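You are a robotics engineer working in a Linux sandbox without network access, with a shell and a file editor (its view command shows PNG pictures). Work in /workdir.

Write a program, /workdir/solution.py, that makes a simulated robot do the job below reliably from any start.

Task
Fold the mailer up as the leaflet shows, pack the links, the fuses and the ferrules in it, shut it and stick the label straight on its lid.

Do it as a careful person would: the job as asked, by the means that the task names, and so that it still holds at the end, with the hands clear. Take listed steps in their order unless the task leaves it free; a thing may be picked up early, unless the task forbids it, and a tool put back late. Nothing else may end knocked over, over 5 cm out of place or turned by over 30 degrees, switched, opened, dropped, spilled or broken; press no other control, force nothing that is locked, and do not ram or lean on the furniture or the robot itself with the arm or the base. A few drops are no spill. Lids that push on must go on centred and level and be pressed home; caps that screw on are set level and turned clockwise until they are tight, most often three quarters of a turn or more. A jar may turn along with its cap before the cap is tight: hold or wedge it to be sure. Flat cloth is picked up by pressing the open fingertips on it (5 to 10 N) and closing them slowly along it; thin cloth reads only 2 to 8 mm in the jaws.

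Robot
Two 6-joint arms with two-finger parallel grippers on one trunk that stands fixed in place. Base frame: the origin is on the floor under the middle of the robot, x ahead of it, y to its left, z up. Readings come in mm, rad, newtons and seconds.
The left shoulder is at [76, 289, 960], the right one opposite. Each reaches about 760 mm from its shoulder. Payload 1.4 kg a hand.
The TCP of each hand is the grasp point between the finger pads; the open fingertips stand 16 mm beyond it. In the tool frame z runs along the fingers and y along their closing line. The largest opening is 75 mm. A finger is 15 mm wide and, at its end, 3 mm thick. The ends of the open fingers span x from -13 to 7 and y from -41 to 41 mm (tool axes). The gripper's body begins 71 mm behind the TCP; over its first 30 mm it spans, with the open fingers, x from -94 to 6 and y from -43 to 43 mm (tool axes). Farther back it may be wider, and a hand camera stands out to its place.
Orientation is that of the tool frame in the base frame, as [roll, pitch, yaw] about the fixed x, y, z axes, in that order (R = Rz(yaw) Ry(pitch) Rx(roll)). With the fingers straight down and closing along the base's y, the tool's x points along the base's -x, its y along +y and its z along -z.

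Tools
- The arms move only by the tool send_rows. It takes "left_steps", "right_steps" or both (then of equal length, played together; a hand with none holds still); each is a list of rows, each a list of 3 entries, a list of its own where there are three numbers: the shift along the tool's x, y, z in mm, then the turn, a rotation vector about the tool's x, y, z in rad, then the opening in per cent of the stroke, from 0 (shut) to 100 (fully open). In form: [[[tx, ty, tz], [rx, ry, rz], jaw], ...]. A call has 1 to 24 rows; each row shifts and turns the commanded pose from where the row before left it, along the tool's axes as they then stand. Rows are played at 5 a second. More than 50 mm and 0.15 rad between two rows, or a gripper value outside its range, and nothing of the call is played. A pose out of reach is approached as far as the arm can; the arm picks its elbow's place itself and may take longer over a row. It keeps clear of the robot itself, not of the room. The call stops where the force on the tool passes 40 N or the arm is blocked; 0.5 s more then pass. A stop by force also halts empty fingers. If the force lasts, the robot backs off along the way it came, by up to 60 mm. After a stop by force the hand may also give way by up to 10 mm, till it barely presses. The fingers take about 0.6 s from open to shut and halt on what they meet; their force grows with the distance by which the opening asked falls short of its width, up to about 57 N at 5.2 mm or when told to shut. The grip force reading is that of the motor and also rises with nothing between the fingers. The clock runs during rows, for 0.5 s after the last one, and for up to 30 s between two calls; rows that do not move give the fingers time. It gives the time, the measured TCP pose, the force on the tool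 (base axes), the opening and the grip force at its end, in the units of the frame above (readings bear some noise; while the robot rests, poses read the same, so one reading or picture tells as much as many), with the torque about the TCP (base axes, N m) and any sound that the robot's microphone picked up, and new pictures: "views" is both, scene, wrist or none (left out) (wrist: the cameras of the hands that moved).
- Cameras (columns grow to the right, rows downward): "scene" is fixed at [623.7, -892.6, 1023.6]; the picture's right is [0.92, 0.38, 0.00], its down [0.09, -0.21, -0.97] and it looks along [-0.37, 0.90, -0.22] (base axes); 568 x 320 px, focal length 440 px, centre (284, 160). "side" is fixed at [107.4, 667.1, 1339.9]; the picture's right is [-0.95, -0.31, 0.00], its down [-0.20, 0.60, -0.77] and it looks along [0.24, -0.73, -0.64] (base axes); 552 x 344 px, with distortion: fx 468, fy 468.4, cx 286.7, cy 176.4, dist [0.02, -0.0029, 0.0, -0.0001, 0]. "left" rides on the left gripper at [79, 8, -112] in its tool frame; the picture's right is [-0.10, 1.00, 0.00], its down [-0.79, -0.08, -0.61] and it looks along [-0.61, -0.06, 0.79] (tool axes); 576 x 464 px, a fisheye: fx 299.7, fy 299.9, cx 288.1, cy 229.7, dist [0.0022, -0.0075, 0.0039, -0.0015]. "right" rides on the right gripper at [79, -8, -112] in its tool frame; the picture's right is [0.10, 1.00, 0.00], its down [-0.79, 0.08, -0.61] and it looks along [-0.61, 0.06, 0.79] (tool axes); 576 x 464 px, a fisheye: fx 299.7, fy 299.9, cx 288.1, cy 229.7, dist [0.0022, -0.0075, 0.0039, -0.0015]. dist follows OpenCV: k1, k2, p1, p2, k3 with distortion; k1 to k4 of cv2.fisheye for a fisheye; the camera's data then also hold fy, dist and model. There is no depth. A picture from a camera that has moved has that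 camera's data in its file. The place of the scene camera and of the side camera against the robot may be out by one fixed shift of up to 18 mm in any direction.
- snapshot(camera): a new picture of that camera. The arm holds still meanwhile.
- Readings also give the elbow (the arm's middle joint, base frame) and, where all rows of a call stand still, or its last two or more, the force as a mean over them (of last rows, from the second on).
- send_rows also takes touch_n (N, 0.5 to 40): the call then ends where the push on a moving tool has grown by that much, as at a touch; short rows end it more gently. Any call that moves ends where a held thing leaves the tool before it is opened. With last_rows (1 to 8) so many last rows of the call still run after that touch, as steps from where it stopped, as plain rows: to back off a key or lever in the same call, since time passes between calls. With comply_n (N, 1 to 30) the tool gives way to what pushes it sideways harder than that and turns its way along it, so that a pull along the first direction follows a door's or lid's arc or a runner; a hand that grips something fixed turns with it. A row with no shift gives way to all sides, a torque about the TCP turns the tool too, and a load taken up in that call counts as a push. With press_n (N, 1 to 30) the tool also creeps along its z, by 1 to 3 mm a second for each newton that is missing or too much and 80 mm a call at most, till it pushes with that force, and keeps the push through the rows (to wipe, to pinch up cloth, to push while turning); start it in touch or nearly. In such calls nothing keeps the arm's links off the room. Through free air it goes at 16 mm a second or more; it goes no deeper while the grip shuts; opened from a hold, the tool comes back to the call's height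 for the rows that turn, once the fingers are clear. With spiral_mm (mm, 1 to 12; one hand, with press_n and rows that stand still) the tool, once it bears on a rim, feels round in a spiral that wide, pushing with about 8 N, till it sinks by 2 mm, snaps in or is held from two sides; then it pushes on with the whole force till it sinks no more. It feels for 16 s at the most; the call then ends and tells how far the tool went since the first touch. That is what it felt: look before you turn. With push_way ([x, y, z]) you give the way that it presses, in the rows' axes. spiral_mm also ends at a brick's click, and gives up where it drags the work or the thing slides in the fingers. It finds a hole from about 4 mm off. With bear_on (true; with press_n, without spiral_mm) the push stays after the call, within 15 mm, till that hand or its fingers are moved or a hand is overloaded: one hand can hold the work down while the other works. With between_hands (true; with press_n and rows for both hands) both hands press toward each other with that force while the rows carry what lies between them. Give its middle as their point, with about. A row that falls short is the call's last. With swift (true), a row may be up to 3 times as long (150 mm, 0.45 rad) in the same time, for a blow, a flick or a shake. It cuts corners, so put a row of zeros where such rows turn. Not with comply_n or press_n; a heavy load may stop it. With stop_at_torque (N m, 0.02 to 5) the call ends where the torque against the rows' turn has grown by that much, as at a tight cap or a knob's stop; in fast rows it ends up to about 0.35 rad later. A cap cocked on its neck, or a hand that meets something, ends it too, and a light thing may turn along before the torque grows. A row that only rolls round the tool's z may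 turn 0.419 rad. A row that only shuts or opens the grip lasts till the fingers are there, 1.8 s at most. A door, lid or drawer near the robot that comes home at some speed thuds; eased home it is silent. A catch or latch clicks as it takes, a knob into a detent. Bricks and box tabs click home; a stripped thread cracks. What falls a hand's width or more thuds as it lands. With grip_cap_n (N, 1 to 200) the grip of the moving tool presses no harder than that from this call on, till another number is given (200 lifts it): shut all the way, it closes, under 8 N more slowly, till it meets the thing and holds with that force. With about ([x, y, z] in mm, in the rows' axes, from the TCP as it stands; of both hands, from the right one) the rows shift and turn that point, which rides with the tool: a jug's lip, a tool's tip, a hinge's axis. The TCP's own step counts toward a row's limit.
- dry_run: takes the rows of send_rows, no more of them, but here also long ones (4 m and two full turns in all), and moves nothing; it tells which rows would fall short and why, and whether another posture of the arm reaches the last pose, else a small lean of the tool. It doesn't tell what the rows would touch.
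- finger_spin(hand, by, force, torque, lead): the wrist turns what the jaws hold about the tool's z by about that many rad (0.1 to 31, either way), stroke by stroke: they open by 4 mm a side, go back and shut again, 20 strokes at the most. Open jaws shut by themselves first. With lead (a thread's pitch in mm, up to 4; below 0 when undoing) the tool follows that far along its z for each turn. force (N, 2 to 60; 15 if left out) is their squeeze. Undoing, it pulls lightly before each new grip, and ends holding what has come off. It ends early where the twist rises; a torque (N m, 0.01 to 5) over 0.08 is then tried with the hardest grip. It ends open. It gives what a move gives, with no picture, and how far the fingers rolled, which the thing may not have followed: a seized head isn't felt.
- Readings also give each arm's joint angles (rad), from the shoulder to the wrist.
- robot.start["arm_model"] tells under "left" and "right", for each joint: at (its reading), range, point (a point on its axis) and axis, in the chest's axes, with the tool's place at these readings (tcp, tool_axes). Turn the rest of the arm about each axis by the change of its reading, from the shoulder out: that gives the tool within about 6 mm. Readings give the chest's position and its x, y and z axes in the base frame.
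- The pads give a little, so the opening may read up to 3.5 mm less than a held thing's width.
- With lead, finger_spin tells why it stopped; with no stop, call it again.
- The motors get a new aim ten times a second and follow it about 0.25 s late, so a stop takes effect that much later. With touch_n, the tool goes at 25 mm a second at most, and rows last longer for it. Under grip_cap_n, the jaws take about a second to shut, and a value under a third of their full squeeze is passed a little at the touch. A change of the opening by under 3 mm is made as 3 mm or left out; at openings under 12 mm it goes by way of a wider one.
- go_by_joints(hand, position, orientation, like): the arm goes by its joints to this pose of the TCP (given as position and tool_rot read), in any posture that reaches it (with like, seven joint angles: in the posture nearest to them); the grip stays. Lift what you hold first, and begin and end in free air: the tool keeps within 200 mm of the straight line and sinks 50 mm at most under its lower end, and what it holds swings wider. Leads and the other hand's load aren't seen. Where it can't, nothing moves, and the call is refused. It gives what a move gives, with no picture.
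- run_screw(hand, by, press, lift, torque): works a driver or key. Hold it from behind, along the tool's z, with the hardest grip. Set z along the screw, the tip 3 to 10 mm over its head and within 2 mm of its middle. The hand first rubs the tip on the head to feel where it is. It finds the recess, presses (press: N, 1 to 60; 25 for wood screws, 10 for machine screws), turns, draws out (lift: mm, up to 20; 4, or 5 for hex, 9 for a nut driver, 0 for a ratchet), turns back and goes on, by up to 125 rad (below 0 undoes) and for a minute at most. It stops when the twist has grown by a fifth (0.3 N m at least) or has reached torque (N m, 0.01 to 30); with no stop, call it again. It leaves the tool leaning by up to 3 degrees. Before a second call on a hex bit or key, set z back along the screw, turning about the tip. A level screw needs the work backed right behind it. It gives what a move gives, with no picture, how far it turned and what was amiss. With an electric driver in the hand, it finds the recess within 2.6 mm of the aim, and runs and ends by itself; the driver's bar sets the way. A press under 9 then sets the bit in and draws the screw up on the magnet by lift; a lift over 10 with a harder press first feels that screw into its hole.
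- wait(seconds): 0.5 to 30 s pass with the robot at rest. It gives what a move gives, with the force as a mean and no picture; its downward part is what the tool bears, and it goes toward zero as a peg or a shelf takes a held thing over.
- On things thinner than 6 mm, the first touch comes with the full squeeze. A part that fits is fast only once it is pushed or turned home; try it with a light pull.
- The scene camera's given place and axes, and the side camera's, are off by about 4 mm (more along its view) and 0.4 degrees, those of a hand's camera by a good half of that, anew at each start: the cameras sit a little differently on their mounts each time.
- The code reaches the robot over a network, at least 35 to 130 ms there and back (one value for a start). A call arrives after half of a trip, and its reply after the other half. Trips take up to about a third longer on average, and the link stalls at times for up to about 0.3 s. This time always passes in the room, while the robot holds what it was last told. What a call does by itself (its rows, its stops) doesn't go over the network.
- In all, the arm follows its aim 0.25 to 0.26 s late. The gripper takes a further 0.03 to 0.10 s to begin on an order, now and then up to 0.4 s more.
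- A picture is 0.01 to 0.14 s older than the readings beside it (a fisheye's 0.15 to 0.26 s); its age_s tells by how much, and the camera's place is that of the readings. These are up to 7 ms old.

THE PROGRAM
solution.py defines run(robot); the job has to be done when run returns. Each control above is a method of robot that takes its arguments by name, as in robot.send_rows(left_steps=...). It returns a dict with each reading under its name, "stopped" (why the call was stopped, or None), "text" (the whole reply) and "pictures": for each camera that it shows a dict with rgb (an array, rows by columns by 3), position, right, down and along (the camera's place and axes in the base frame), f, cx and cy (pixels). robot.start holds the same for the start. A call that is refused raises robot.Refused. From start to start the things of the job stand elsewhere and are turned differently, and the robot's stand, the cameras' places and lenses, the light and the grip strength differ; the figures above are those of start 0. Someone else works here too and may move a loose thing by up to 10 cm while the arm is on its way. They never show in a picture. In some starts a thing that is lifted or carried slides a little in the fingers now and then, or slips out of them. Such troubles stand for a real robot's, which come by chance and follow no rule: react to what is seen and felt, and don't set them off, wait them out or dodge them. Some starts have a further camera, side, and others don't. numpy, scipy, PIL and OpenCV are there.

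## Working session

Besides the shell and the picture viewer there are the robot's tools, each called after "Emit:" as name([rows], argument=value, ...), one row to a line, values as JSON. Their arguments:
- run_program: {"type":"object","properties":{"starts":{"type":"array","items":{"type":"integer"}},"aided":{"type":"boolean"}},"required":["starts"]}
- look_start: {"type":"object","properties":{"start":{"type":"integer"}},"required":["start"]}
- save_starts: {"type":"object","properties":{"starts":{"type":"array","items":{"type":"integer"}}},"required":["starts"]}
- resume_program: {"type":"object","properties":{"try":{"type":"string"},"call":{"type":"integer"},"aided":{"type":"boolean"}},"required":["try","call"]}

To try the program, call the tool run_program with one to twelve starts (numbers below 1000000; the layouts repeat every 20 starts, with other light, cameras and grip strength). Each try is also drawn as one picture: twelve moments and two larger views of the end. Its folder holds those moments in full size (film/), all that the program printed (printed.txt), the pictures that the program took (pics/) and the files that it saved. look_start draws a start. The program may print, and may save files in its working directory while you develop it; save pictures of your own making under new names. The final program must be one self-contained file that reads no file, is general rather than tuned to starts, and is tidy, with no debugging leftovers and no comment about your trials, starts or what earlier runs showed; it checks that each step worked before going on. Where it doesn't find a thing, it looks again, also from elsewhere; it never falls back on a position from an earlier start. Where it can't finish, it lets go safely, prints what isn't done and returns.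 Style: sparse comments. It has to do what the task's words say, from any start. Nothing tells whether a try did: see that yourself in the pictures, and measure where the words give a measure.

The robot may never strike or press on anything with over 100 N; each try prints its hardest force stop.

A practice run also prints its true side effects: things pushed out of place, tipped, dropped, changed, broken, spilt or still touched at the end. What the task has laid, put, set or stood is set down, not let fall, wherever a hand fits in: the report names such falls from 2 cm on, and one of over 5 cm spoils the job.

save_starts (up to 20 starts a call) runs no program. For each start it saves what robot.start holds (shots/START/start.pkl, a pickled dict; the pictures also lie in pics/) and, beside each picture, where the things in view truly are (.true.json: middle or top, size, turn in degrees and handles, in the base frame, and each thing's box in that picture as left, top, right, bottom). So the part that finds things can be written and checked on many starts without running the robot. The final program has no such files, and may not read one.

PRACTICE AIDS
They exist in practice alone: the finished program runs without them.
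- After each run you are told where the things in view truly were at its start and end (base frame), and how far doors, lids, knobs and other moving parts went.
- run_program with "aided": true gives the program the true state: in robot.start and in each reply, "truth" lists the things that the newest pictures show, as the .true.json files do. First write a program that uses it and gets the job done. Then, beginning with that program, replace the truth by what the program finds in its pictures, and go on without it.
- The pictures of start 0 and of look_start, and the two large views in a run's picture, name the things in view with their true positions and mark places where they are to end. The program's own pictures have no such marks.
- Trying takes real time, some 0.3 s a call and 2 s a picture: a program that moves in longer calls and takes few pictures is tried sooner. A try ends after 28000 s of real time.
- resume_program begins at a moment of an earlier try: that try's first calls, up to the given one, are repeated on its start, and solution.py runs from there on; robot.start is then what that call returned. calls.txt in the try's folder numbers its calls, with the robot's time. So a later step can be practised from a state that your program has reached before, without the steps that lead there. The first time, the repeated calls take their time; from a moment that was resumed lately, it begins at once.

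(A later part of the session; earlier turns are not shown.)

```bash
cd /workdir; cat src/e_fold.py
```

```text
# ----------------------------------------------------------------- holding

def hold(hand, u, v, back=0, out=40, cam=90, jaw=0, press=20):
    """Presses the card on the table."""
    def at(z, **changes):
        return hand.way((u, v, z), back, out, cam, jaw, **changes)
    hand.approach(at(60), at(22))
    hand.move(at(12), at(0, step=4), at(1, force=(0, 0, -press)))


def let_go(hand, up=60):
    way = hand.aim
    hand.reach(way.but(load=NO_LOAD), way.moved(UP * up))


def rest(hand):
    return hand.way((-20, 190, 150), 10, 30, 120)


def withdraw(hand):
    """From wherever it is, the hand sets down a carton, lets go and backs away."""
    if hand.aim.jaw == 0 and hand.arm.width > 30:
        with suppress(Trouble):
            hand.move(hand.aim.moved(UP * (5 - hand.place(hand.aim)[2]), 5), touch_n=8)
    way = hand.aim.but(load=NO_LOAD, jaw=0 if hand.keeps else min(max(hand.aim.jaw, hand.arm.width + 20), 75), step=15)
    out = way.drawn_back(np.clip((110 - hand.place(way)[2]) * 1.3, 30, 120))
    _, v, z = hand.place(out)
    hand.reach(way, out, hand.shifted(out, (0, max(215 - v, 0), max(150 - z, 0))), rest(hand))


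def grip_front_wall(hand, press=20):
    def at(jaw, **changes):
        return hand.way((-51.5, 32, 51), 0, 48, 90, jaw, **changes)
    hand.approach(hand.way((-50, 130, 140), 5, 40, 100, 44), at(44).drawn_back(50))
    hand.move(at(44, step=10), at(0), at(0), at(0), grip_cap_n=200)
    if hand.arm.width > 6:
        raise Trouble('the front wall is not between the fingers')
    hand.move(at(0, force=(0, 0, -press)))


def free_front_wall(hand):
    way = hand.aim.but(load=NO_LOAD)
    hand.move(way, way.but(jaw=40), way.but(jaw=44))
    hand.reach(hand.aim.drawn_back(60), rest(hand))


def lies_at(job, goal, within=7):
    off = gap(job.box, goal)
    return norm(off[:2]) < within and abs(off[5]) < within / 160


def drag(job, goal):
    """Both hands press on the card, each where it has most room, and slide it to the goal."""
    us, v = ((-85, -30, 30, 85, 158), 102) if abs(job.sight.angles).max() < 7 else ((25,), 180)

    def ways(z, **changes):
        def amiss(way):
            return max(abs(T[0, 3] - 395) for T in (way.T, goal @ inv(job.box) @ way.T))
        return {name: min((hand.way((u, v, z), 0, 14, **changes) for u in us), key=amiss) for name, hand in job.hands.items()}
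    if lies_at(job, goal):
        return
    job.move(together(ways(100), ways(30)), free=True)
    job.look()
    job.move(together(ways(12), ways(0, step=4), ways(1.4, force=(0, 0, -7))))
    for _ in range(3):
        before = job.box
        slides = {name: (job.aim(name), goal @ inv(job.box) @ job.aim(name).T) for name in HANDS}
        shifts = {name: end[:3, 3] - way.T[:3, 3] for name, (way, end) in slides.items()}
        rows = max(map(norm, shifts.values())) / 9
        paths = {}
        for name, (way, end) in slides.items():
            pulling = way.pushing(shifts[name] / max(norm(shifts[name]), 8) * 3.5)
            paths[name] = [pulling, pulling.but(T=end, step=max(norm(shifts[name]), 1) / rows), way.but(T=end)]
        job.move(paths)
        job.sight.put(blend(job.box, goal, 0.9))
        job.look(slid=15)
        if lies_at(job, goal) or norm(gap(before, job.box) * (1, 1, 1, 0, 0, 150)) < 0.5 * norm(list(shifts.values())[0]):
            break
    job.move({name: [job.aim(name).but(load=NO_LOAD), job.aim(name).moved(UP * 70)] for name in HANDS}, free=True)
    job.look()


def slide(hand, goal):
    """Moves the box by the wall that the hand holds."""
    job, load = hand.job, hand.aim.load
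    for _ in range(3):
        if lies_at(job, goal):
            break
        ways = {name: job.aim(name).but(load=NO_LOAD, step=12) for name in HANDS}
        job.move({name: [way, way.but(T=goal @ inv(job.box) @ way.T)] for name, way in ways.items()})
        job.sight.put(goal)
        job.look(slid=15)
    hand.move(hand.aim.but(T=hand.arm.tip(), load=load))


def together(*stages):
    return {name: [stage[name] for stage in stages] for name in HANDS}


# ------------------------------------------------------ front and back wall

def pin(hand, hinge, toward, length, to=60, press=9, follow=0.5, **lean):
    """Raises a flat panel by pushing on its far edge toward its crease."""
    holder, key, r = hand.other, 'out' if toward[1] else 'back', length + 2
    at, held = hand.flap(hinge, toward, **lean), holder.aim

    def arc(a, press, radius=r, n=-1.4, push=1.5, step=7):
        return at(a, radius, n, push, press, step=step, **{key: lean.get(key, 0) + follow * max(a - 8, 0)})
    hand.reach(at(0, r + 12, 30), at(0, r + 12, 14))
    hand.move(at(0, r + 12, 4, step=10), at(0, r + 12, -2.4, step=2.5), at(0, r + 12, -1.4, -6))
    hand.job.move({hand.name: [at(0, r + 1, -1.4, -5.5, 3, step=2.5)] + [at(0, r, -1.4, -5.5, press * f) for f in (0.6, 0.8, 1)],
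                   holder.name: [held] * 4 + [held.pushing(hand.vector(np.r_[toward, 0]) * 3.5)]})
    rising = zip(np.linspace(10, to, 4)[1:], (press, press * 0.8, press * 0.6))
    hand.move(arc(0, press, push=0), arc(10, press, step=5), *[arc(a, p) for a, p in rising])
    hand.job.move({hand.name: [arc(to, 0), arc(to, 0, length + 25, 10, 0, 10)], holder.name: [held]})


def hold_side(hand):
    if not hand.aim.load.any():
        hold(hand, -5, 155, out=41, jaw=68, press=30)


def take_ear(hand):
    """Raises the back ear and takes it as a handle."""
    job, holder, ear = hand.job, hand.other, hand.name + ' back ear'
    if job.angles[ear] < 15:
        job.move({hand.name: [hand.way((84, 141, 90), 4, 2)], holder.name: [holder.way((88, 30, 90), 10, 40, 150)]}, free=True)
        hold(holder, 88, 30, 10, 40, 150)
        for _ in range(3):
            pin(hand, (84, 79.9), (0, 1), 47, to=50, back=4, out=2)
            job.look({ear: 22})
            if job.angles[ear] > 14:
                break
        let_go(holder)
        job.need(ear, 14)
    if job.angles['front wall'] < 12:
        hold(holder, -73, 60, -5, 36, 102, press=18)
    else:
        hold_side(holder)
    at = hand.flap((92, 79.9), (0, 1), out=45, back=-24, step=8, jaw=40, pad=1)
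    hand.reach(at(0, 62, 45, step=20), at(0, 62, 20))
    hand.move(at(0, 60, 3), at(0, 44, 2, step=5))
    hand.move(*[at(a, r, -1.4, 1.5) for a, r in ((14, 41), (30, 37), (45, 32), (45, 26))],
              at(45, 26, -1.4, jaw=3), *[at(45, 26, jaw=0)] * 3, grip_cap_n=35)
    return hand.aim.but(T=hand.arm.tip())


def crease_walls(hand):
    """By the ear the card is tipped up round the front crease, and then the back wall round its own."""
    job, holder = hand.job, hand.other
    grip = take_ear(hand)

    def lifted(u, a, push=0.0):
        return hand.turned(grip, (u, 0, 0), (0, -1, 0), a).but(step=12).pushing(hand.vector(forth(a)) * push)
    if job.angles['front wall'] < 12:
        hand.move(*[lifted(-51.5, a, 1.5) for a in (15, 30, 45, 57)])
        job.wait(6)
        hand.move(lifted(-51.5, 42, 0.5), lifted(-51.5, 28))
        holder.move(holder.aim.but(load=NO_LOAD), holder.shifted(holder.aim, (-10, 25, 50)))
        job.move({hand.name: [lifted(-51.5, 14), grip], holder.name: [holder.way((-60, 140, 80), 0, 45, 95)]})
        job.look({'front wall': 26, hand.name + ' back ear': 42})
        hold_side(holder)
    hand.move(*[lifted(51.5, a, 0.5) for a in (15, 30, 45, 65)])
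    job.wait(5)
    down = lifted(51.5, 27)
    hand.move(lifted(51.5, 42, 0.5), down, down.but(jaw=30))
    hand.reach(hand.aim.drawn_back(50), hand.way((120, 185, 150), 20, 55))
    job.look({'back wall': 28, hand.name + ' back ear': 24})


def overfold(hand, at, end):
    """Card springs far back, so a wall is pressed well past upright and kept there a while."""
    hand.move(*[at(a, step=8).pushing(hand.vector((-0.2 * end, 0, -1)) * press) for a, press in ((146, 8.5), (154, 14))])
    hand.job.wait(8)


def raise_back_wall(hand):
    job = hand.job
    hold_side(hand.other)
    flap = hand.flap((51.5, 0), (1, 0), along=48, step=15)

    def at(a, r=57, out=45, push=0, **changes):
        return flap(a, r, -4, push, out=out, back=np.interp(a, (35, 80, 115, 140), (30, 0, 0, -16)), **changes)
    start = job.need('back wall', 15)
    arc = ((45, 183, 64, 1), (65, 174, 64, 1), (80, 155, 60, 1), (100, 130, 50, 1.5), (120, 108, 45, 1.8))
    hand.reach(at(start + 12, 190, 58, along=125), at(start - 14, 188, 62, along=108))
    hand.move(at(start - 14, 188, 64), at(start, 187, 64, 0.5), *[at(*stage) for stage in arc if stage[0] > start + 5],
              at(130, 80, 45, 2.5, step=8), at(140, 57, 45, 3.6, step=8))
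    overfold(hand, at, 1)
    hand.move(at(136, 62), at(118, 100, 50), at(98, 135, 60), at(74, 140, 60))
    hand.reach(at(66, 140, 60, along=160), rest(hand))
    let_go(hand.other)
    hand.other.reach(rest(hand.other))
    job.look({'back wall': 88, 'left back ear': -20, 'right back ear': -20})
    job.need('back wall', 75)


def raise_front_wall(hand):
    """The finger's face takes the wall's raised edge and carries it round."""
    job = hand.job
    hold_side(hand.other)
    start = job.need('front wall', 8)
    flap = hand.flap((-51.5, -35), (-1, 0), cam=90, step=7)
    deep = min(71 * sind(start), 15)
    half = 2 + 0.156 * deep

    def on_edge(a, push=2.5, press=4, away=0, **changes):
        back = np.interp(a, (20, 55), (2, 14))
        w = a + back
        r, n = (71 - deep * sind(w) + half * cosd(w), -1.4 - deep * cosd(w) - half * sind(w)) if w < 99 else (71 - deep, -4)
        return flap(a, r + away, n, push, press * np.clip((69 - w) / 60, 0, 1), back=back, out=np.interp(a, (15, 50), (0, 22)), **changes)

    def at(a, push=0, step=10):
        return flap(a, 57, -4, push, along=10, back=8, out=25, step=step)
    first = on_edge(start, 0, 0, 10)
    hand.reach(hand.way((-30, 200, 130), 0, 20, 130), hand.way((-110, 150, 110), 2, 0, 90), first.moved(UP * (30 + deep), 25))
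    hand.move(first.moved(UP * 5, 10), first.but(step=2.5), on_edge(start, 0, 2, 1, step=2.5),
              *[on_edge(a) for a in (start + 1, 35, 50, 70, 90) if a > start], at(100, 2.7), at(118, 2.8), at(140, 3.4))
    overfold(hand, at, -1)
    hand.move(*[at(a) for a in (140, 120, 100, 80, 70)])
    hand.reach(hand.shifted(at(68), (0, 0, 70)), hand.way((-70, 130, 140), 5, 30, 100), rest(hand))
    let_go(hand.other)
    hand.other.reach(rest(hand.other))
    job.look({'front wall': 88, 'left front ear': -15, 'right front ear': -15})
    job.need('front wall', 75)


# ---------------------------------------------------------------- the sides

# Per ear angle: the hand's lean, the way it leans (0 outward, 90 to the front) and its camera's way.
BACK_EAR = ((0, 28, 50, 75, 100, 125, 155), (46, 51, 54, 56, 55, 48, 47), (2, 22, 36, 50, 58, 78, 90),
            (180, 188, 195, 193, 185, 180, 180))
FRONT_EAR = ((0, 30, 60, 90, 125, 155), (45, 45, 45, 45, 45, 45), (26, 13, 6, 3, -2, -5), (90, 90, 88, 86, 85, 85))


def behind_flap(hand, hinge, end, angle, r, z, table, push=0, gap=5, step=9):
    """The fingertip behind a flap that swings about an upright crease at the back (end 1) or front (-1)."""
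    lean, way, cam = (np.interp(angle, table[0], row) for row in table[1:])
    radial, ahead = np.array([-end * sind(angle), cosd(angle), 0]), np.array([-end * cosd(angle), -sind(angle), 0])
    return hand.way(np.r_[hinge, z] + radial * r - ahead * gap, atand(tand(lean) * sind(way)),
                    atand(tand(lean) * cosd(way)), cam, force=ahead * push, step=step)


def fold_ear(hand, end, low):
    """A wall that nothing holds tips over unless its ear is pushed at the very foot."""
    job = hand.job
    name = f"{hand.name} {'back' if end > 0 else 'front'} ear"

    def at(e, r=31, push=0, gap=5):
        z = np.interp(e, (-5, 10, 40, 90), (8, 4, 4, 7)) if low else 15
        way = behind_flap(hand, (51.5 * end, 79.9), end, e, r, z, BACK_EAR if end > 0 else FRONT_EAR, push, gap)
        return way.pushing(-UP * push * low * np.interp(e, (0, 15, 40, 80), (0, 2, 2, 0)))
    start = job.angles[name]
    if start > 82:
        return
    first = at(start, 38, gap=22 - 0.3 * min(start, 0))
    hand.reach(hand.shifted(first, (0, 50, 65), 25), hand.shifted(first, (0, 32, 20)))
    arc = ((-12, 36), (0, 36), (20, 36), (40, 35), (60, 33), (80, 31), (100, 30), (120, 30), (138, 30), (152, 30))
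    hand.move(hand.shifted(first, (0, 0, 4), 8), *[at(e, r, 1, np.interp(e, (0, 90, 150), (5, 2, -2))) for e, r in arc if e > start - 5])
    job.wait(8)
    hand.reach(at(130), at(100), at(75), hand.shifted(at(75), (0, 30, 10)), hand.shifted(at(75), (0, 60, 70)))
    job.look({name: 94})
    job.need(name, 80, 112)


def trim_back_wall(hand, goal=86.5):
    """Short of upright the ear is in the side wall's way, past upright the wing; a touch on the wing sets it."""
    job = hand.job
    at = hand.flap((51.5, 0), (1, 0), out=58, along=112, step=10)
    beyond = {1: 1.5, -1: 1.5}
    for _ in range(4):
        start = job.angles['back wall']
        if abs(start - goal) <= 2.3:
            return
        way = 1 if start < goal else -1
        gap = -8.5 if way > 0 else 22
        near = at(start - 5 * way, 112, gap - 4 * way)
        clear = [hand.shifted(near, (0, 55, 25)), hand.shifted(near, (-50, 80, 45))]
        hand.reach(*clear[::-1])
        hand.move(near, at(goal + beyond[way] * way, 112, gap, 0.3 * way, step=5))
        hand.reach(near, *clear)
        job.look({'back wall': goal})
        beyond[way] += (goal - job.angles['back wall']) * way
    job.need('back wall', 82, 90)


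def across(a):
    return np.array([0, cosd(a), sind(a)])


def on_inner_wall(outer, top, inner, r):
    """A point on the inner wall's back, r from its crease, and the way to push it on."""
    a = outer + top + inner
    return (0, 83.1, 0) + 71.1 * across(outer) + 6.9 * across(outer + top) + r * across(a) - 1.4 * across(a + 90), across(a + 90)


def stand_side(hand):
    """Lifts the inner wall's edge, gets a finger under it and carries it up and in, the outer wall following."""
    job, side = hand.job, hand.name

    def under(outer, top, inner, depth, lean, back, push=1):
        a = max(outer + top + inner, 99 - lean)
        p = on_inner_wall(outer, top, inner, 69)[0] - depth * across(a) - 2 * across(a + 90)
        return hand.way(p, back, lean, force=across(a + 90) * push, step=8)
    hand.reach(hand.way((-25, 239, 90), 0, 2))
    pin(hand, (-25, 159), (0, 1), 69, to=68, press=11, follow=0.35, out=2)
    job.look({side + ' inner wall': 25})
    raised = job.need(side + ' inner wall', 10, 60)
    depth = min(69 * sind(raised), 20)
    first = under(0, 0, raised, depth, 25, 0, 0)
    hand.move(*[hand.shifted(first, (0, v, z), step) for v, z, step in ((25, 30, 20), (12, 3, 10), (10, -1, 3), (1, -1, 3))])
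    hand.move(under(2, 8, raised + 10, depth, 30, 5), under(12, 10, raised + 15, 22, 32, 15), under(30, 10, raised + 12, 25, 35, 25),
              under(55, 8, raised + 8, 27, 35, 30), under(80, 8, raised + 8, 27, 32, 30), under(92, 10, raised + 10, 27, 30, 30))
    job.sight.assume({side + ' wall top': 10}, True)
    job.look({side + ' outer wall': 85, side + ' inner wall': 46})
    job.need(side + ' outer wall', 65)


PALM = (6, 0, -88)
LATCHED = {'front ear': 89.5, 'back ear': 89.5, 'outer wall': 89.6, 'wall top': 92, 'inner wall': 87.5}


def astride(hand, v, z, jaw, down=0, roll=0, pry=0):
    """The fingers on both sides of the side wall, the palm on its rim, the inner fingertip prying outward."""
    way = hand.turned(hand.way((24, v, z), 43, 0, jaw=jaw, step=5), (0, v, 76), (1, 0, 0), roll)
    return way.pushing(hand.vector((0, -1.5 * (down > 0) - pry, -down)), PALM).pushing(hand.vector((0, pry, 0)))


def roll_side(hand):
    """One finger keeps the outer wall upright while the other rolls the inner wall over and down."""
    def one(a, lean, jaw):
        p, ahead = on_inner_wall(92, 12, a - 104, 42)
        return hand.way(p + (9, 0, 0), 39, lean, 180, jaw, -1, ahead * 2.5, 8)

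    def two(a, r, z, u, press=1.5):
        p = (u, 81, 78) + r * across(a) - 1.4 * across(a + 90)
        d = (u, 82, z) - p
        return hand.way(p, 42, atand(-d[2] / d[1]), 180, min(75, norm(d)), -1, across(a + 90) * 2.3 - (0, press, 0), 7)
    hand.move(one(146, 8, 0), *[one(148, 8, jaw) for jaw in (15, 30, 45, 60, 75)], one(160, 28, 75))
    hand.move(two(170, 42, 60, 14), two(185, 43, 58, 16), two(205, 45, 51, 19), two(232, 45, 40, 22), two(248, 45, 33, 23, 2),
              astride(hand, 78.5, 22, 16, 2), astride(hand, 77.5, 19, 16, 7), astride(hand, 77.5, 19, 16, 7))


def latch_side(hand):
    """The palm presses the rim while the tab is slid over its narrow slot, outward and then back."""
    job = hand.job
    job.heard = ''
    v = hand.local(PALM)[1]

    def sweep(rows, *stages):
        steps = np.vstack([np.linspace(a, b, rows) for a, b in zip(stages, stages[1:])])
        hand.move(*[astride(hand, v, 17, *step) for step in steps])
    for pry, down in ((11, 22), (15, 24), (19, 24)):
        sweep(7, (16, 7, 7, 0), (16, down, 8, 0), (16, down, 10, pry / 2), (16, down, 12, pry))
        if 'click' not in job.heard:
            sweep(7, (16, down, 12, pry), (20, down, 12, 0), (23, 8, 10, 0), (23, down, 10, 0))
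        if 'click' in job.heard:
            break
    hand.move(*[astride(hand, v + 2, 16, 26, 25, 3)] * 6, astride(hand, v, 21, 30), astride(hand, v, 32, 44))
    hand.reach(hand.shifted(astride(hand, 79.7, 32, 44), (-15, 0, 80), 15))
    if 'click' not in job.heard:
        raise Trouble(f'the {hand.name} tab did not click home')
    job.sight.assume({f'{hand.name} {name}': angle for name, angle in LATCHED.items()}, True)


def fold_side(hand, first):
    hand.reach(hand.way((20, 200, 130), 5, 40))
    fold_ear(hand, 1, first)
    fold_ear(hand, -1, False)
    if first:
        trim_back_wall(hand)
    hand.reach(hand.way((-10, 210, 130), 5, 20, 135))
    stand_side(hand)
    roll_side(hand)
    latch_side(hand)
    hand.approach(rest(hand))
```

```bash
cd /workdir; cat src/f_pack.py src/g_run.py
```

```text
# ----------------------------------------------------------------- packing

WING_ROOM = 200


def over_box(hand, jaw=60, step=25):
    return hand.way((2, 0, 92), 33, 0, 180, jaw, step=step)


def round_wing(hand, jaw=60):
    return [hand.way((-15, v, 98), 33, 0, 180, jaw) for v in (120, 225)]


def pack(hand, name, floor):
    """Takes a carton by its long sides and sets it down in the box at the given height."""
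    job = hand.job

    def held(up=0, jaw=0, step=25):
        return hand.way((8, 0, floor + 3.5 + up), 33, 0, 180, jaw, step=step)
    grip = inv(job.box @ pose((1, 0, floor + CARTON[2] / 2))) @ held().T

    def around(carton):
        ways = [Way(screw(carton[:3, 3], (0, -1, 0), tilt) @ carton @ flat(0, 0, 0, turn) @ grip, 66)
                for tilt in (0, 0.08, 0.16, 0.24) for turn in (0, math.pi)]
        way = max(ways, key=lambda way: min(hand.arm.joints(way.moved(UP * 85))[1], 0.08))
        if hand.place(way)[1] < WING_ROOM - 25:
            raise Trouble(f'the {name} lie too near the box')
        return way

    def beside(way):
        u, v, _ = hand.place(way)
        return hand.way((min(u, 150), max(v, 225), 98), 33, 0, 180, way.jaw)
    hand.reach(*round_wing(hand), beside(around(job.things[name])))
    pick = around(job.fetch(name, hand, lambda carton: [around(carton).moved(UP * up, 25) for up in (80, 24)]))
    hand.move(pick.but(step=6), pick.but(jaw=52))
    hand.move(*[pick.but(jaw=0)] * 6, grip_cap_n=10)
    if not 40 < hand.arm.width < 50:
        raise Trouble(f'the {name} are not between the fingers')
    above = hand.aim.moved(UP * 85, 12)
    hand.reach(above, beside(above), *round_wing(hand, 0)[::-1], over_box(hand, 0), carrying=True)
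    job.look(strict=False)
    hand.reach(over_box(hand, 0), held(14, step=10), carrying=True)
    hand.move(held(1, step=4), carrying=True)
    hand.move(*[hand.aim.but(jaw=60)] * 3)
    hand.reach(over_box(hand, step=12))


def lies_inside(hand, name):
    """Looks into the box for a carton's colour."""
    hand.approach(over_box(hand))
    view = hand.job.seen[hand.name]
    inside = apply(hand.job.box, grid((-44, 45, 2), (-66, 67, 2), 25))
    return np.sum(tone_at(view, colour_tone(view, name), inside) > 0.6) * 4 > 0.2 * CARTON[0] * PRINTED


# ---------------------------------------------------------------- shutting

LID_HINGE = np.array([51.5, 0, 70.9])
WING = ((0, 30, 60, 90, 120, 158), (52, 55, 58, 62, 65, 68), (-1, 4, 14, 27, 42, 52), (180,) * 6)


def on_lid(lid, r, n=HALF_CARD):
    return LID_HINGE + r * forth(lid) - n * forth(lid + 90)


def on_tuck(lid, tuck, r, n=HALF_CARD):
    return on_lid(lid, 100, 0) + r * forth(lid + tuck) - n * forth(lid + tuck + 90)


def grip_lid(hand):
    def at(jaw, **changes):
        return hand.way(on_lid(hand.job.angles['lid'], 42, 0) + (0, 60, 0), 0, 70, 90, jaw, **changes)
    hand.approach(hand.way((10, 200, 180), 5, 55, 100, 44), at(44).drawn_back(95))
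    hand.move(at(44, step=12), at(0), at(0), at(0), grip_cap_n=200)
    if hand.arm.width > 6:
        raise Trouble('the lid is not between the fingers')
    hand.move(at(0, force=(-1.5, 0, -5)))


def free_lid(hand):
    way = hand.aim.but(load=NO_LOAD)
    hand.move(way, way.but(jaw=40), way.but(jaw=44))
    hand.reach(hand.aim.drawn_back(95), hand.way((-10, 200, 170), 5, 50, 100))


def fold_tuck(hand, top=108):
    """The hand on the lid pushes back as hard as this one pushes on the flap."""
    job, holder = hand.job, hand.other
    held = holder.aim

    def at(k, n=5, push=0):
        p = on_tuck(0, k, np.interp(k, (0, 50), (55, 50)), n) + (0, 12, 0)
        return hand.way(p, np.interp(k, (20, 146), (-5, 22)), 42, 90, force=forth(k + 90) * push, step=10)
    start = job.angles['tuck flap']
    first = at(start, 18)
    hand.reach(hand.way((0, 170, 250), 0, 40, 100), hand.shifted(first, (0, 50, 40)))
    hand.move(first.but(step=12), at(start, 5, 2))
    arc = [at(k, 4, 4.5) for k in np.linspace(start, top, 20)]
    job.move({hand.name: arc, holder.name: [held.pushing(-way.load[:3] * (1, 1, 0)) for way in arc]})
    job.move({hand.name: [at(top), at(80), at(45)], holder.name: [held]})
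    hand.reach(hand.shifted(at(45), (0, 60, 25)))
    job.look({'tuck flap': 57})
    job.need('tuck flap', 40, 80)


def fold_wing(hand, force):
    job, name = hand.job, hand.name + ' lid wing'

    def at(e, r=38, push=0, gap=5):
        return behind_flap(hand, (51.5, 72), 1, e, r, 108, WING, push, gap)
    for more in (0, 1.5, 3):
        start = job.angles[name]
        first = at(start, 40, gap=20)
        if start < 45:
            hand.reach(hand.shifted(first, (0, 45, 70), 25))
        hand.reach(hand.shifted(first, (0, 35, 25)))
        hand.move(first, *[at(e, push=np.interp(e, (90, 150), (2.4, force + more))) for e in np.linspace(start, 158, 9)])
        job.wait(8)
        hand.reach(at(135), at(105), at(75), hand.shifted(at(75), (0, 70, 25)))
        job.look({name: 92})
        if job.angles[name] > 86:
            break
    job.need(name, 83, 104)


def shut_lid(hand):
    """One fingertip on the tuck flap and one on the lid steer the flap in behind the front wall."""
    job = hand.job
    slack = job.angles['tuck flap']

    def between(far, near, force):
        line = far - near
        return hand.way((far + near) / 2 + (0, 10, 3), atand(line[2] / line[0]), 35, 90, norm(line), force=force, step=7)

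    def flap_push(lid, tuck):
        return forth(lid + tuck + 90) * 4.5 * min(1, (tuck - slack) / 60)

    def lead(lid, tuck, jaw, n=HALF_CARD):
        near = on_tuck(lid, tuck, 42, n)
        return between(near - jaw * forth(85), near, flap_push(lid, tuck))

    def pinch(lid, tuck, r):
        return between(on_lid(lid, r), on_tuck(lid, tuck, 42), flap_push(lid, tuck) + forth(lid + 90) * np.interp(lid, (15, 50), (1.3, 3.3)))

    def press(lid, jaw, back, down):
        return between(on_lid(lid, 68), on_lid(lid, 68) + jaw * forth(90 + back), (0, 0, -down))
    hand.approach(*[hand.shifted(lead(job.angles['lid'], slack, 60, 12), shift) for shift in ((-10, 80, 25), (0, 0, 15))])
    start = job.angles['lid']
    first = lead(start, slack, 60, 12)
    hand.move(first, lead(start + 2, 78, 60), lead(start + 6, 92, 54), pinch(15, 95, 80), pinch(24, 96, 76), pinch(33, 98, 72),
              pinch(38, 106, 69), pinch(41, 118, 67), pinch(44, 130, 66), pinch(52, 130, 66), pinch(63, 126, 66))
    hand.move(press(66, 52, 22, 4), press(76, 62, 8, 5), press(88, 62, 0, 8), press(91, 62, 0, 14))
    job.wait(20)
    hand.reach(press(88, 62, 0, 0), hand.shifted(press(88, 62, 0, 0), (0, 0, 70)))
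    job.look({'lid': 91, 'tuck flap': 92})


# --------------------------------------------------------------- the label

LABEL_GRIP = 12.0
LID_TOP = 72.0


def label_way(frame, u, z, back=45, jaw=0, step=6):
    """The fingertips above or below the label's middle line; frame is where the label lies."""
    R = rot((0, math.radians(90 - back), 0)) @ axes((cosd(10), sind(10), 0), (0, 1, 0))
    return Way(frame @ pose((u - LABEL[0] / 2, 0, z), R), jaw, step=step)


def peel_label(hand):
    job = hand.job

    def at(frame, u, z, **changes):
        room = [back for back in (45, 41, 37) if hand.arm.joints(label_way(frame, -30, 0, back))[1] > 0.08]
        return label_way(frame, u, z, max(room, default=33), **changes)
    frame = job.fetch('label', hand, lambda label: [at(label, -35, 60, jaw=30, step=25), at(label, -22, 12, jaw=26, step=15)])
    hand.reach(at(frame, -10, 1, jaw=26))
    hand.move(at(frame, LABEL_GRIP, 0, jaw=26, step=4), *[at(frame, LABEL_GRIP, 0)] * 4, grip_cap_n=200)
    hand.keeps = True
    hand.move(*[at(frame, LABEL_GRIP + u, z) for u, z in ((3, 15), (8, 35), (10, 60))], at(frame, LABEL_GRIP, 95, step=12))


def slanted(goal, a, lift=0):
    """The label tipped up round its far edge."""
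    return goal @ pose(UP * lift) @ screw(np.r_[LABEL[0] / 2, 0, 0], (0, 1, 0), math.radians(a))


def label_goal(job):
    return job.box @ pose((-3, -20, LID_TOP))


def watch(hand):
    return hand.way((95, 88, 175), -6, 31, 80)


def label_in_hand(hand):
    """The other hand looks by how much the label has turned in the fingers; None where it is not there."""
    job, watcher = hand.job, hand.other
    job.move({hand.name: [label_way(slanted(label_goal(job), 47, 25), LABEL_GRIP, 0, 92, step=14)], watcher.name: [watch(watcher)]}, free=True)
    job.look(strict=False)
    usual = hand.arm.tip() @ inv(label_way(np.eye(4), LABEL_GRIP, 0, 90).T)
    label, score = find_label(job.seen[watcher.name], usual)
    return yaw_of(inv(usual) @ label) if score > 0.4 else None


def lay_label(hand, turned):
    """The label's far end is set on the lid and held there while the fingers slide out from under the near end."""
    job, helper = hand.job, hand.other
    goal, undo = label_goal(job), flat(0, 0, 0, -turned * (abs(turned) > 0.08))

    def at(a, lift=0, back=45, **changes):
        return label_way(slanted(goal, a, lift) @ undo, LABEL_GRIP, 0, back + a, **changes)

    def on_label(u, z=0, press=0, **changes):
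        return helper.way((u, 24, LID_TOP + z), -14, 35, 90, force=(0, 0, -press), **changes)
    hand.reach(at(47, 14, step=12))
    hand.move(at(45, -1, step=4), at(30), at(15, back=50), at(7, back=52))
    helper.reach(helper.shifted(on_label(27), (10, 60, 60)), on_label(27, 14))
    helper.move(on_label(27, step=4), on_label(27, press=6))
    hand.keeps, job.label_laid = False, True
    opened = at(7, back=52, jaw=12)
    hand.move(opened, hand.shifted(opened, (-25, 0, 0), 4))
    hand.reach(hand.shifted(opened, (-33, 0, 43), 12), rest(hand))
    for u in (9, -9, -27):
        helper.move(helper.aim.moved(UP * 9, 10), on_label(u, 9, step=10), on_label(u, step=4), *[on_label(u, press=7)] * 2)
    let_go(helper)


def label_on_lid(hand):
    """How far askew the label lies on the lid; None where it is not there."""
    job = hand.job
    hand.approach(watch(hand))
    label, score = find_label(job.seen[hand.name], label_goal(job))
    return math.degrees(gap(job.box, label)[5]) if score > 0.4 else None


# ----------------------------------------------------------------- the job

THINGS = {'links': 0.72, 'fuses': 0.72, 'ferrules': 0.72, 'label': 0.52}
WORK_X = 378


class Job(Rig):
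    """The robot together with what it knows of the table."""

    def __init__(self, robot):
        super().__init__(robot)
        self.hands = {name: Hand(self, name) for name in HANDS}
        self.sight = Sight(self.arms.values())
        self.sight.place[0] = 350
        self.things, self.seen = {}, {}
        self.label_laid = False

    @property
    def box(self):
        return self.sight.box()

    @property
    def angles(self):
        return dict(zip(CREASES, self.sight.angles))

    def need(self, name, low, high=180):
        angle = self.angles[name]
        if not low <= angle <= high:
            raise Trouble(f'the {name} stands at {angle:.0f} degrees')
        return angle

    def views(self, hands=HANDS):
        return [View(self.arms[hand], self.robot.snapshot(camera=hand)['pictures'][hand], self.arms.values()) for hand in hands]

    def keeping_aims(self, fit, *arguments):
        """A fit changes where the hands are thought to be; they are not to move for that."""
        before = {hand: arm.tip() for hand, arm in self.arms.items()}
        result = fit(*arguments)
        for hand, arm in self.arms.items():
            arm.aim = arm.aim.but(T=arm.tip() @ inv(before[hand]) @ arm.aim.T)
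        return result

    def look(self, expected=None, slid=6, strict=True):
        before, self.seen = self.box, dict(zip(HANDS, self.views()))
        if self.keeping_aims(self.sight.follow, list(self.seen.values()), expected or {}, slid) < 0.05:
            raise Trouble('lost sight of the mailer')
        if strict and not lies_at(self, before, 4 * slid):
            raise Trouble('the mailer was moved')

    def survey(self):
        """Finds the flat card, and learns the arms' errors from several views of it."""
        sight, seen = self.sight, []
        stands = (((-10, 150, 215), 0, 0, 180), ((10, 125, 125), 35, 0, 180), ((50, 140, 125), 0, 42, 170), ((30, 130, 110), 0, 35, 90))
        room = {name: [hand.way(*stand) for stand in stands] for name, hand in self.hands.items()}
        for k in range(len(stands)):
            self.move({name: [ways[k]] for name, ways in room.items()}, free=True)
            seen += self.views()
            if k == 0:
                sight.shift(seen, 154, 49)
            self.keeping_aims(sight.refine, seen, np.r_[20, 20, 0.1, np.full(len(CREASES), 0.5)])
        sight.settle()
        for name in THINGS:
            found = [(score + unit(view.camera()[:3, 3] - place[:3, 3])[2] / 2, place)
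                     for view in seen for place, score in [find_thing(view, name)] if score > THINGS[name]]
            self.things[name] = max(found, key=lambda pair: pair[0])[1] if found else self.search(name)

    def spot(self, name, hand, before=None):
        place, score = find_thing(self.views([hand.name])[0], name, before)
        return place if score > THINGS[name] else None

    def search(self, name):
        """Looks for a thing from several places above its side of the table."""
        hand = self.hands[LEFT if name == 'label' else RIGHT]
        for x, y in ((370, 300), (450, 260), (400, 400), (310, 220)):
            hand.reach(Way(pose((x, y * SIDE[hand.name], 930), axes((0.1, 0, -1), (-1, 0, 0))), 0))
            place = self.spot(name, hand)
            if place is not None:
                return place
        raise Trouble(f'found no {name}')

    def fetch(self, name, hand, ways):
        """Goes to a thing by stages, and starts over where it is not seen to lie as before."""
        stage = 0
        for _ in range(8):
            before = self.things[name]
            hand.reach(ways(before)[stage])
            place = self.spot(name, hand, before if stage else None)
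            if place is not None and norm(gap(before, place)[:2]) < (16, 8)[stage]:
                self.things[name] = place
                if stage:
                    return place
                stage = 1
                continue
            hand.reach(ways(before)[0])
            place = self.spot(name, hand) if stage else place
            self.things[name], stage = self.search(name) if place is None else place, 0
        raise Trouble(f'could not get to the {name}')

    def recover(self, parts):
        """Frees both hands and finds out how the mailer and the given parts of it stand."""
        for _ in range(3):
            try:
                for hand in self.hands.values():
                    withdraw(hand)
                return self.look({name: angle for name, angle in self.angles.items() if any(part in name for part in parts)}, 40)
            except Trouble as trouble:
                print('While backing away:', trouble)

    def attempt(self, step, parts, *arguments):
        for tries_left in (3, 2, 1, 0):
            try:
                return step(self, *arguments)
            except Trouble as trouble:
                if not tries_left:
                    raise
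                print('Trying again:', trouble)
                self.recover(parts)

    def choose_spot(self):
        """How far left to work, so that the card clears the cartons' board and the hand clears the label feeder."""
        def room(y):
            used = np.vstack([apply(on_table(self.near_x(), y, 8), EDGE_AT), apply(on_table(WORK_X, y), [(88, -125, 0), (85, -160, 0), (-5, -275, 0)])])
            board = min((abs(apply(inv(self.things[name]), used)[:, :2]) - (58, 40)).max(1).min() for name in COLOURS)
            return min(board - 10, self.things['label'][1, 3] - y - 332, 0) - 0.05 * abs(y)
        return max(range(-80, 61, 4), key=room)

    def near_x(self):
        return np.clip(self.box[0, 3], 308, 365)


def on_table(x, y, turn=0):
    return flat(x, y, TABLE + HALF_CARD, math.radians(turn))


def set_up_back(job):
    left = job.hands[LEFT]
    if job.angles['back wall'] < 75:
        drag(job, on_table(job.near_x(), job.choose_spot(), 8))
        if job.angles['back wall'] < 15 or job.angles['front wall'] < 12:
            crease_walls(left)
        raise_back_wall(left)


def set_up_front(job):
    if job.angles['front wall'] < 75:
        drag(job, on_table(WORK_X, job.choose_spot()))
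        raise_front_wall(job.hands[LEFT])


def packing_spot(job, name):
    return on_table(385, np.clip(job.things[name][1, 3] + WING_ROOM, 0, 130))


def close_side(job, side):
    hand, y = job.hands[side], job.choose_spot()
    grip_front_wall(hand.other)
    if job.angles[side + ' wall top'] < 80:
        slide(hand.other, on_table(WORK_X, y if side == RIGHT else min(y, job.things['label'][1, 3] - 400)))
        fold_side(hand, side == RIGHT)
    if side == LEFT:
        slide(hand.other, packing_spot(job, next(iter(COLOURS))))
    free_front_wall(hand.other)


def bring(job, spot):
    right = job.hands[RIGHT]
    if not lies_at(job, spot, 20):
        right.reach(rest(right))
        grip_front_wall(right)
        slide(right, spot)
        free_front_wall(right)


def put_in(job, name):
    right = job.hands[RIGHT]
    if lies_inside(right, name):
        return
    if right.place(Way(job.things[name], 0))[1] < WING_ROOM - 15 or not lies_at(job, on_table(385, np.clip(job.box[1, 3], 0, 130)), 25):
        right.reach(round_wing(right)[0])
        bring(job, packing_spot(job, name))
    pack(right, name, HALF_CARD + CARTON[2] * list(COLOURS).index(name))
    if not lies_inside(right, name):
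        raise Trouble(f'the {name} are not in the box')


def fold_flaps(job):
    left, right = job.hands.values()
    right.reach(round_wing(right)[0], rest(right))
    bring(job, on_table(385, min(0, job.things['label'][1, 3] - 300)))
    if job.angles['right lid wing'] < 83:
        grip_lid(left)
        if job.angles['tuck flap'] < 40:
            fold_tuck(right)
        fold_wing(right, 2.4)
        right.reach(rest(right))
        free_lid(left)
    if job.angles['left lid wing'] < 83:
        grip_front_wall(right)
        fold_wing(left, 3.8)
        left.reach(rest(left))
        free_front_wall(right)


def shut(job):
    shut_lid(job.hands[RIGHT])
    job.need('lid', 84)
    job.need('tuck flap', 80)
    job.sight.assume({'lid': 91, 'tuck flap': 88}, True)


def stick_label(job):
    left, right = job.hands.values()
    right.reach(rest(right))
    if not job.label_laid:
        if not left.keeps:
            peel_label(left)
        turned = label_in_hand(left)
        if turned is None:
            left.keeps = False
            raise Trouble('the label is not in the fingers')
        lay_label(left, turned)
    askew = label_on_lid(right)
    right.reach(rest(right))
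    if askew is None:
        raise Trouble('the label is not on the lid')
    print(f'The label lies {abs(askew):.0f} degrees off square.')


STEPS = (
    ('raising the back wall', set_up_back, ('back wall', 'front wall', 'back ear')),
    ('raising the front wall', set_up_front, ('front wall', 'front ear')),
    *((f'closing the {side} side', close_side, (side + ' front', side + ' back', side + ' outer', side + ' inner'), side)
      for side in (RIGHT, LEFT)),
    *((f'packing the {name}', put_in, (), name) for name in COLOURS),
    ('folding the flaps of the lid', fold_flaps, ('lid', 'tuck')),
    ('shutting the lid', shut, ('lid', 'tuck')),
    ('sticking the label on', stick_label, ()))


def run(robot):
    job, to_do = Job(robot), list(STEPS)
    try:
        job.survey()
        while to_do:
            job.attempt(*to_do[0][1:])
            to_do.pop(0)
        print('The mailer is folded, packed, shut and labelled.')
    except (Trouble, robot.Refused, ValueError) as trouble:
        print(f'Gave up: {trouble}. Not done:', ', '.join(step[0] for step in to_do))
        for hand in job.hands.values():
            hand.keeps = False
            with suppress(Trouble, robot.Refused):
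                withdraw(hand)
```

```bash
cd /workdir; cat x_dev.py b.py see.py ed.py lq.sh lg.sh r; ls runs | tail -30
```

```text
import pickle, time, sys, copy
np.set_printoptions(precision=1,suppress=True,linewidth=170)
LOG=open('log.txt','w')
def log(*a): LOG.write(' '.join(map(str,a))+'\n'); LOG.flush()
def short(n): return n.replace('left ','L').replace('right ','R').replace(' wall','').replace('wall ','').replace(' ear','E').replace('lid ','').replace(' flap','')
I=lambda v:','.join(str(int(round(x))) for x in v)
def plain(job):
    d={k:v for k,v in vars(job).items() if k not in ('robot','arms','hands','sight','states','looks','spots','move','seen')}
    return pickle.dumps((d,{h:{**vars(a),'aim':tuple(a.aim)} for h,a in job.arms.items()},{k:v for k,v in vars(job.sight).items() if k not in('arms','doubt','seen')}))
def unplain(cls,state,robot=None):
    d,A,S=pickle.loads(state); s=cls.__new__(cls); vars(s).update(d); s.robot=robot; s.arms={}; s.states={}; s.looks=[]; s.spots=[]
    for h,v in A.items(): a=s.arms[h]=Arm.__new__(Arm); vars(a).update(v); a.aim=Way(*a.aim)
    s.hands={h:Hand(s,h) for h in HANDS}; s.sight=Sight(s.arms.values()); vars(s.sight).update(S); return s
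PICS=[]
class Tap:
    "counts calls, keeps truth"
    def __init__(s,robot): s.r=robot; s.start=robot.start; s.Refused=robot.Refused; s.job=None
    def __getattr__(s,name):
        def f(**k):
            j=s.job
            if j.film and name=='send_rows': k['views']=j.film
            r=getattr(s.r,name)(**k); j.n+=1; j.clock=r.get('clock',j.clock)
            if name=='snapshot' and k['camera'] in HANDS: p=r['pictures'][k['camera']]; PICS.append({**p,'rgb':cv2.imencode('.png',p['rgb'])[1]})
            for t in r.get('truth',[]): j.true[t['name']]=t; j.fresh[t['name']]=j.n
            for l in r.get('text','').split('\n'):
                if re.search('leant|heard|stopped in|out of reach',l): log('  !',j.n,re.sub(r'out of reach, approached as far as the arm can: row \d+|the arm would ','',l)[:110])
            return r
        return f
class Dev(Job):
    def __init__(s,robot):
        s.n=0; s.clock=0; s.true={t['name']:t for t in robot.start.get('truth',[])}; s.fresh={}; s.states={}; s.looks=[]; s.spots=[]; s.gauge=None; s.told={}; s.film=None; s.loud=0; s.fix=1; s.depth=0
        super().__init__(robot)
    def keeping_aims(s,*a): r=super().keeping_aims(*a); s.fit=r or 0; return r
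    def save(s): s.states[s.n]=plain(s)
    def dump(s): pickle.dump(s.states,open('states.pkl','wb')); pickle.dump(s.looks,open('looks.pkl','wb')); pickle.dump(s.spots,open('spots.pkl','wb'))
    def move(s,paths,*a,**k):
        f=sys._getframe(1)
        while f.f_code.co_name in ('move','reach'): f=f.f_back
        s.depth+=1
        try: super().move(paths,*a,**k)
        finally:
            s.depth-=1
            if not s.depth:
                s.save()
                if s.loud: log(' ',s.n,f.f_code.co_name,*[f"{h[0]} e{I(inv(s.box)[:3,:3]@gap(s.aim(h).T,s.arms[h].tip())[:3]*(1,SIDE[h],1))} F{I(s.arms[h].force)} w{s.arms[h].width:.0f}" for h in paths],s.changes() if s.film else '')
    def wait(s,t): super().wait(t); s.save()
    def true_box(s): m=s.true['mailer']; return flat(*m['centre'][:2],721.4,math.radians(m['yaw']+90))
    def true_angles(s): return np.array([s.true.get('mailer '+n,{}).get('now',0) for n in CREASES])
    def changes(s):
        txt=''
        if not s.true: return txt
        B=s.true_box(); d=np.r_[B[:2,3],math.degrees(yaw_of(B)),s.true['mailer']['tilt'] or 0]
        if abs(d-s.told.get('box',0)).max()>2.5: txt+=' box'+I(d); s.told['box']=d
        for n,a in zip(CREASES,s.true_angles()):
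            if abs(a-s.told.get(n,0))>2.5: txt+=f' {short(n)}={a:.0f}'; s.told[n]=a
        for n in THINGS:
            t=s.true.get(n)
            if t:
                d=np.r_[t['centre'],t['yaw'],t['tilt'] or 0]
                rel=np.r_[apply(inv(B),t['centre']),t['yaw']-math.degrees(yaw_of(B)),d[4]]; s.told.setdefault(n+'r',rel)
                if abs(d-s.told.setdefault(n,d)).max()>3 and abs(rel-s.told[n+'r']).max()>2: txt+=f' {n}@'+I(rel); s.told[n]=d; s.told[n+'r']=rel
        return txt
    def survey(s):
        super().survey(); s.save()
        if s.true:
            s.gauge=s.box@inv(s.true_box())
            log(s.n,'surveyed',s.changes(),'gauge',I(gap(s.true_box(),s.box)*(1,1,1,57,57,57)),*[n[0:2]+I((s.things[n][:3,3]-apply(s.gauge,s.true[n]['centre']))[:2]) for n in THINGS])
    def spot(s,name,hand,*a):
        before=plain(s); r=super().spot(name,hand,*a); t=s.true.get(name); s.save()
        if t and s.gauge is not None:
            s.spots.append(dict(name=name,hand=hand.name,before=before,pic=PICS[-1],true=t))
            log(' ',s.n,'spot',name,r is not None and I(np.r_[r[:3,3]-apply(s.gauge,t['centre']),(math.degrees(yaw_of(r))-t['yaw']+90*(name=='label')+90)%180-90]),s.changes())
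        else: log(' ',s.n,'spot',name,r is not None and I(r[:3,3]))
        return r
    def look(s,expected=None,slid=6,**k):
        k['slid']=slid
        before,n,t=plain(s),s.n,time.process_time(); s.sight.margins={}
        try: super().look(expected,**k)
        finally:
            t=time.process_time()-t; txt=''; m=s.n
            if s.true:
                s.robot.snapshot(camera='scene'); A=s.true_angles(); B=s.gauge@s.true_box(); e=gap(B,s.box)[[0,1,5]]*(1,1,57.3)
                txt=s.changes()+' | e'+I(e)+(f' FIT{s.fit:.2f}' if s.fit<.3 else ''); ok=np.array([s.fresh.get('mailer '+c,0)>=n for c in CREASES])
                for c,name in enumerate(CREASES):
                    d=s.sight.angles[c]-A[c]; mg=s.sight.margins.get(name)
                    if mg is not None or (abs(d)>5 and ok[c]): txt+=f" {short(name)}{d:+.0f}"+(f'({mg:.0f})' if mg is not None else '')+('' if ok[c] else '?')
                    if abs(d)>6 and ok[c] and s.fix: s.sight.angles[c]=A[c]; txt+='!'
                if (norm(e[:2])>9 or abs(e[2])>4) and s.fix: s.sight.put(B); txt+=' PLACE!'
                s.looks.append(dict(pics=PICS[-2:],n=n,m=m,before=before,expected=expected,k=k,angles=A,fresh=ok,box=B,true=copy.deepcopy(s.true)))
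            else: txt=f' fit{s.fit:.2f} box'+I(s.sight.place*(1,1,57.3))+''.join(f' {short(c)}={s.angles[c]:.0f}({g:.0f})' for c,g in s.sight.margins.items())
            log(f' {m} look'+txt+(f' {t:.0f}s' if t>4 else '')); s.save()
def traced(f):
    def g(*a,**k):
        j=getattr(a[0],'job',a[0])
        if not hasattr(j,'n'): return f(*a,**k)
        log(j.n,f.__name__,getattr(a[0],'name',' ')[0],*[x for x in a[1:3] if isinstance(x,(int,str))],f't={j.clock:.0f}'); j.save(); return f(*a,**k)
    return g
for name in 'drag slide crease_walls raise_back_wall raise_front_wall grip_front_wall fold_ear trim_back_wall stand_side roll_side latch_side pack grip_lid fold_tuck fold_wing shut_lid peel_label lay_label lies_inside withdraw'.split():
    if name in globals(): globals()[name]=traced(globals()[name])
def print(*a): log('##',*[str(x)[:120] for x in a])
def begin(robot):
    tap=Tap(robot); job=tap.job=unplain(Dev,STATE,tap) if STATE else Dev(tap); return job
def stepwise(g,film='both'):
    "every way a call of its own, with pictures"
    g.film=film; g.loud=1; old=g.move
    def move(paths,*a,**k):
        if len(paths)>1 or g.depth: return old(paths,*a,**k)
        (h,W),=paths.items()
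        for w in W: old({h:[w]},*a,**k)
    g.move=move
def snap(g,tag,hands=HANDS):
    before=plain(g); g.views(hands)
    if g.true: g.robot.snapshot(camera='scene')
    for h,p in zip(hands,PICS[-len(hands):]): g.spots.append(dict(name=tag,hand=h,before=before,pic=p,true=copy.deepcopy(g.true.get('label'))))
    t=g.true.get('label')
    if t: log(' ',g.n,'snap',tag,'label-tip',I(inv(g.box)[:3,:3]@(apply(g.gauge,t['centre'])-g.arms[LEFT].tip()[:3,3])),'yaw',t['yaw'],'tilt',t['tilt'],f'w{g.arms[LEFT].width:.1f}')
def whole(job, first=0):
    if not first: job.survey()
    for _, *step in STEPS[first:]: job.attempt(*step)
if 'lay_label' in globals():
    _lay=lay_label
    def lay_label(hand,slipped):
        g=hand.job
        if not hasattr(g,'n'): return _lay(hand,slipped)
        log(' turned',round(slipped*57.3,1))
        if g.true: snap(g,'hover',[RIGHT]); g.film='wrist'; g.loud=1
        _lay(hand,slipped); g.film=None; g.loud=0
import sys, pickle, glob, os
# b.py "code" [run call]
src=''.join(open(f).read() for f in sorted(glob.glob('src/[a-g]_*.py'))).replace('\ndef run(robot)','\ndef final(robot)')+open('x_dev.py').read()
st=pickle.load(open(glob.glob(f'runs/{sys.argv[2]}*/states.pkl')[0],'rb'))[int(sys.argv[3])] if len(sys.argv)>2 else None
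code=src+f'\nSTATE={st!r}\ndef run(robot):\n    g=job=begin(robot); L,R=g.hands.values()\n    try:\n        '+sys.argv[1].replace('\n','\n        ')+'\n        log(g.n,"END",g.clock)\n    except Trouble as e: log(g.n,"TROUBLE",str(e)[:150])\n    except Exception:\n        import traceback; log(traceback.format_exc()[-700:])\n    finally: g.dump()\n'
compile(code,'s','exec'); open('solution.py','w').write(code)
# dev: loads the code base and draws overlays
import glob,sys,pickle,json,time
from scipy.linalg import block_diag
exec(''.join(open(f).read() for f in sorted(glob.glob('/workdir/src/[a-g]_*.py'))))
np.set_printoptions(precision=1,suppress=True,linewidth=170)
def truth(s): return {t['name']:t for f in glob.glob(f'/workdir/shots/{s}/pics/*.true.json') for t in json.load(open(f))['things']}
def overlay(S,v,k=1.5,gain=1):
    im=cv2.resize(np.uint8(np.clip(v.lens['rgb'][...,::-1]*float(gain),0,255)),None,fx=k,fy=k,interpolation=cv2.INTER_CUBIC); e=Edges(v,S.frames(),S.angles); m,sh=e.match(np.hypot(1,1.2*e.per_mm))
    for c in cv2.findContours(np.uint8(cv2.resize(v.free,None,fx=k,fy=k)<5000),cv2.RETR_LIST,1)[0]: cv2.polylines(im,[c],True,(255,120,0))
    for p,s,i in zip(e.at,sh,e.inner): cv2.circle(im,tuple(np.int32(((p+.5)*k-.5)*8)),10,((0,255,255) if i else (0,255,0)) if s>.3 else (0,0,255),-1,cv2.LINE_AA,3)
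    return im
def sheet(ims,cols=3,out='/workdir/v/a.png'):
    ims=list(ims)
    while len(ims)%cols: ims.append(ims[0]*0)
    cv2.imwrite(out,np.vstack([np.hstack(ims[i:i+cols]) for i in range(0,len(ims),cols)]))
import os
exec(open('/workdir/x_dev.py').read().replace("LOG=open('log.txt','w')","LOG=sys.stdout").replace('def print','def _print'))
def picture(run,n,hand):
    f=f'{run}/pics/{n:03d}_{hand}'; d=json.load(open(f+'.json')); d['rgb']=cv2.imread(f+'.png')[...,::-1].copy(); return d
def pictures(run): return sorted((int(os.path.basename(f).split('_')[0]),f.split('_')[-1][:-4]) for f in glob.glob(run+'/pics/*.png'))
def looks(run):
    "yields record, job before the look, views"
    P=pictures(run); T=[(a[0],b[0]) for a,b,c in zip(P,P[1:],P[2:]) if (a[1],b[1],c[1])==('left','right','scene') and a[0]]
    for rec in pickle.load(open(run+'/looks.pkl','rb')):
        j=unplain(Dev,rec['before'])
        if 'pics' in rec: pics=[{**p,'rgb':cv2.imdecode(p['rgb'],1)} for p in rec['pics']]
        else: pics=[picture(run,n,h) for n,h in zip(T.pop(0),HANDS)]
        yield rec,j,(lambda j=j,pics=pics:[View(j.arms[h],p,j.arms.values()) for h,p in zip(HANDS,pics)])
def spots(run):
    for rec in pickle.load(open(run+'/spots.pkl','rb')):
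        j=unplain(Dev,rec['before']); p=rec['pic']; p={**p,'rgb':cv2.imdecode(p['rgb'],1)}
        yield rec,j,View(j.arms[rec['hand']],p,j.arms.values())
def show(v,T=None,size=None,z=0):
    im=np.uint8(v.lens['rgb'][...,::-1]).copy()
    for c in cv2.findContours(np.uint8(v.free<5000),cv2.RETR_LIST,1)[0]: cv2.polylines(im,[c],True,(255,120,0))
    if T is not None: [cv2.circle(im,tuple(p),10,(0,255,255),-1,cv2.LINE_AA,3) for p in np.int32(v.pixels(apply(inv(v.camera())@T,border(size)+UP*z))*8)]
    return im
def sub(f,a,b,n=1):
    f=next(iter(__import__('glob').glob(f'/workdir/src/{f}_*.py')),f) if len(f)==1 else f
    s=open(f).read(); assert s.count(a)>=1,(f,a); assert n==0 or s.count(a)==1,('many',f,a); open(f,'w').write(s.replace(a,b))
def cut(f,a,b,new):
    "replaces from a up to (not including) b"
    f=next(iter(__import__('glob').glob(f'/workdir/src/{f}_*.py')),f) if len(f)==1 else f
    s=open(f).read(); i=s.index(a); j=s.index(b,i+1) if b else len(s); open(f,'w').write(s[:i]+new+s[j:])
# lq.sh N: condensed logs
./lg.sh ${1:-1} | grep -vE "look \| e-?[0-9],-?[0-9],-?[012]( FIT0.2[0-9])?$|^[0-9]+ (lies_inside|grip_front_wall|slide|roll_side|withdraw|drag|grip_lid) |the held thing left|heard: click" | sed -E 's/ t=[0-9]+//; s/ FIT0.2[0-9]//' | tr '\n' ';' | sed 's/==/\n==/g; s/; */;/g'
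# lg.sh [n runs] [pattern]
for d in $(ls -d runs/* | tail -${1:-1}); do echo "== ${d#runs/}"; grep -E "${2:-.}" $d/log.txt | tr -s ' ' | cut -c1-${3:-190}; done
#!/bin/bash
cd /workdir; PYTHONPATH=/workdir:$PYTHONPATH python3 "$@"
097_start16
098_start16
099_start16
100_start16
101_start0
101_start19
101_start3
101_start7
102_start10
102_start17
102_start3
102_start6
103_start10
104_start6
105_start0
105_start3
105_start6
106_start3
106_start6
107_start6
108_start6
109_start6
110_start21
110_start42
110_start69
111_start24
112_start22
112_start28
112_start29
112_start37
```

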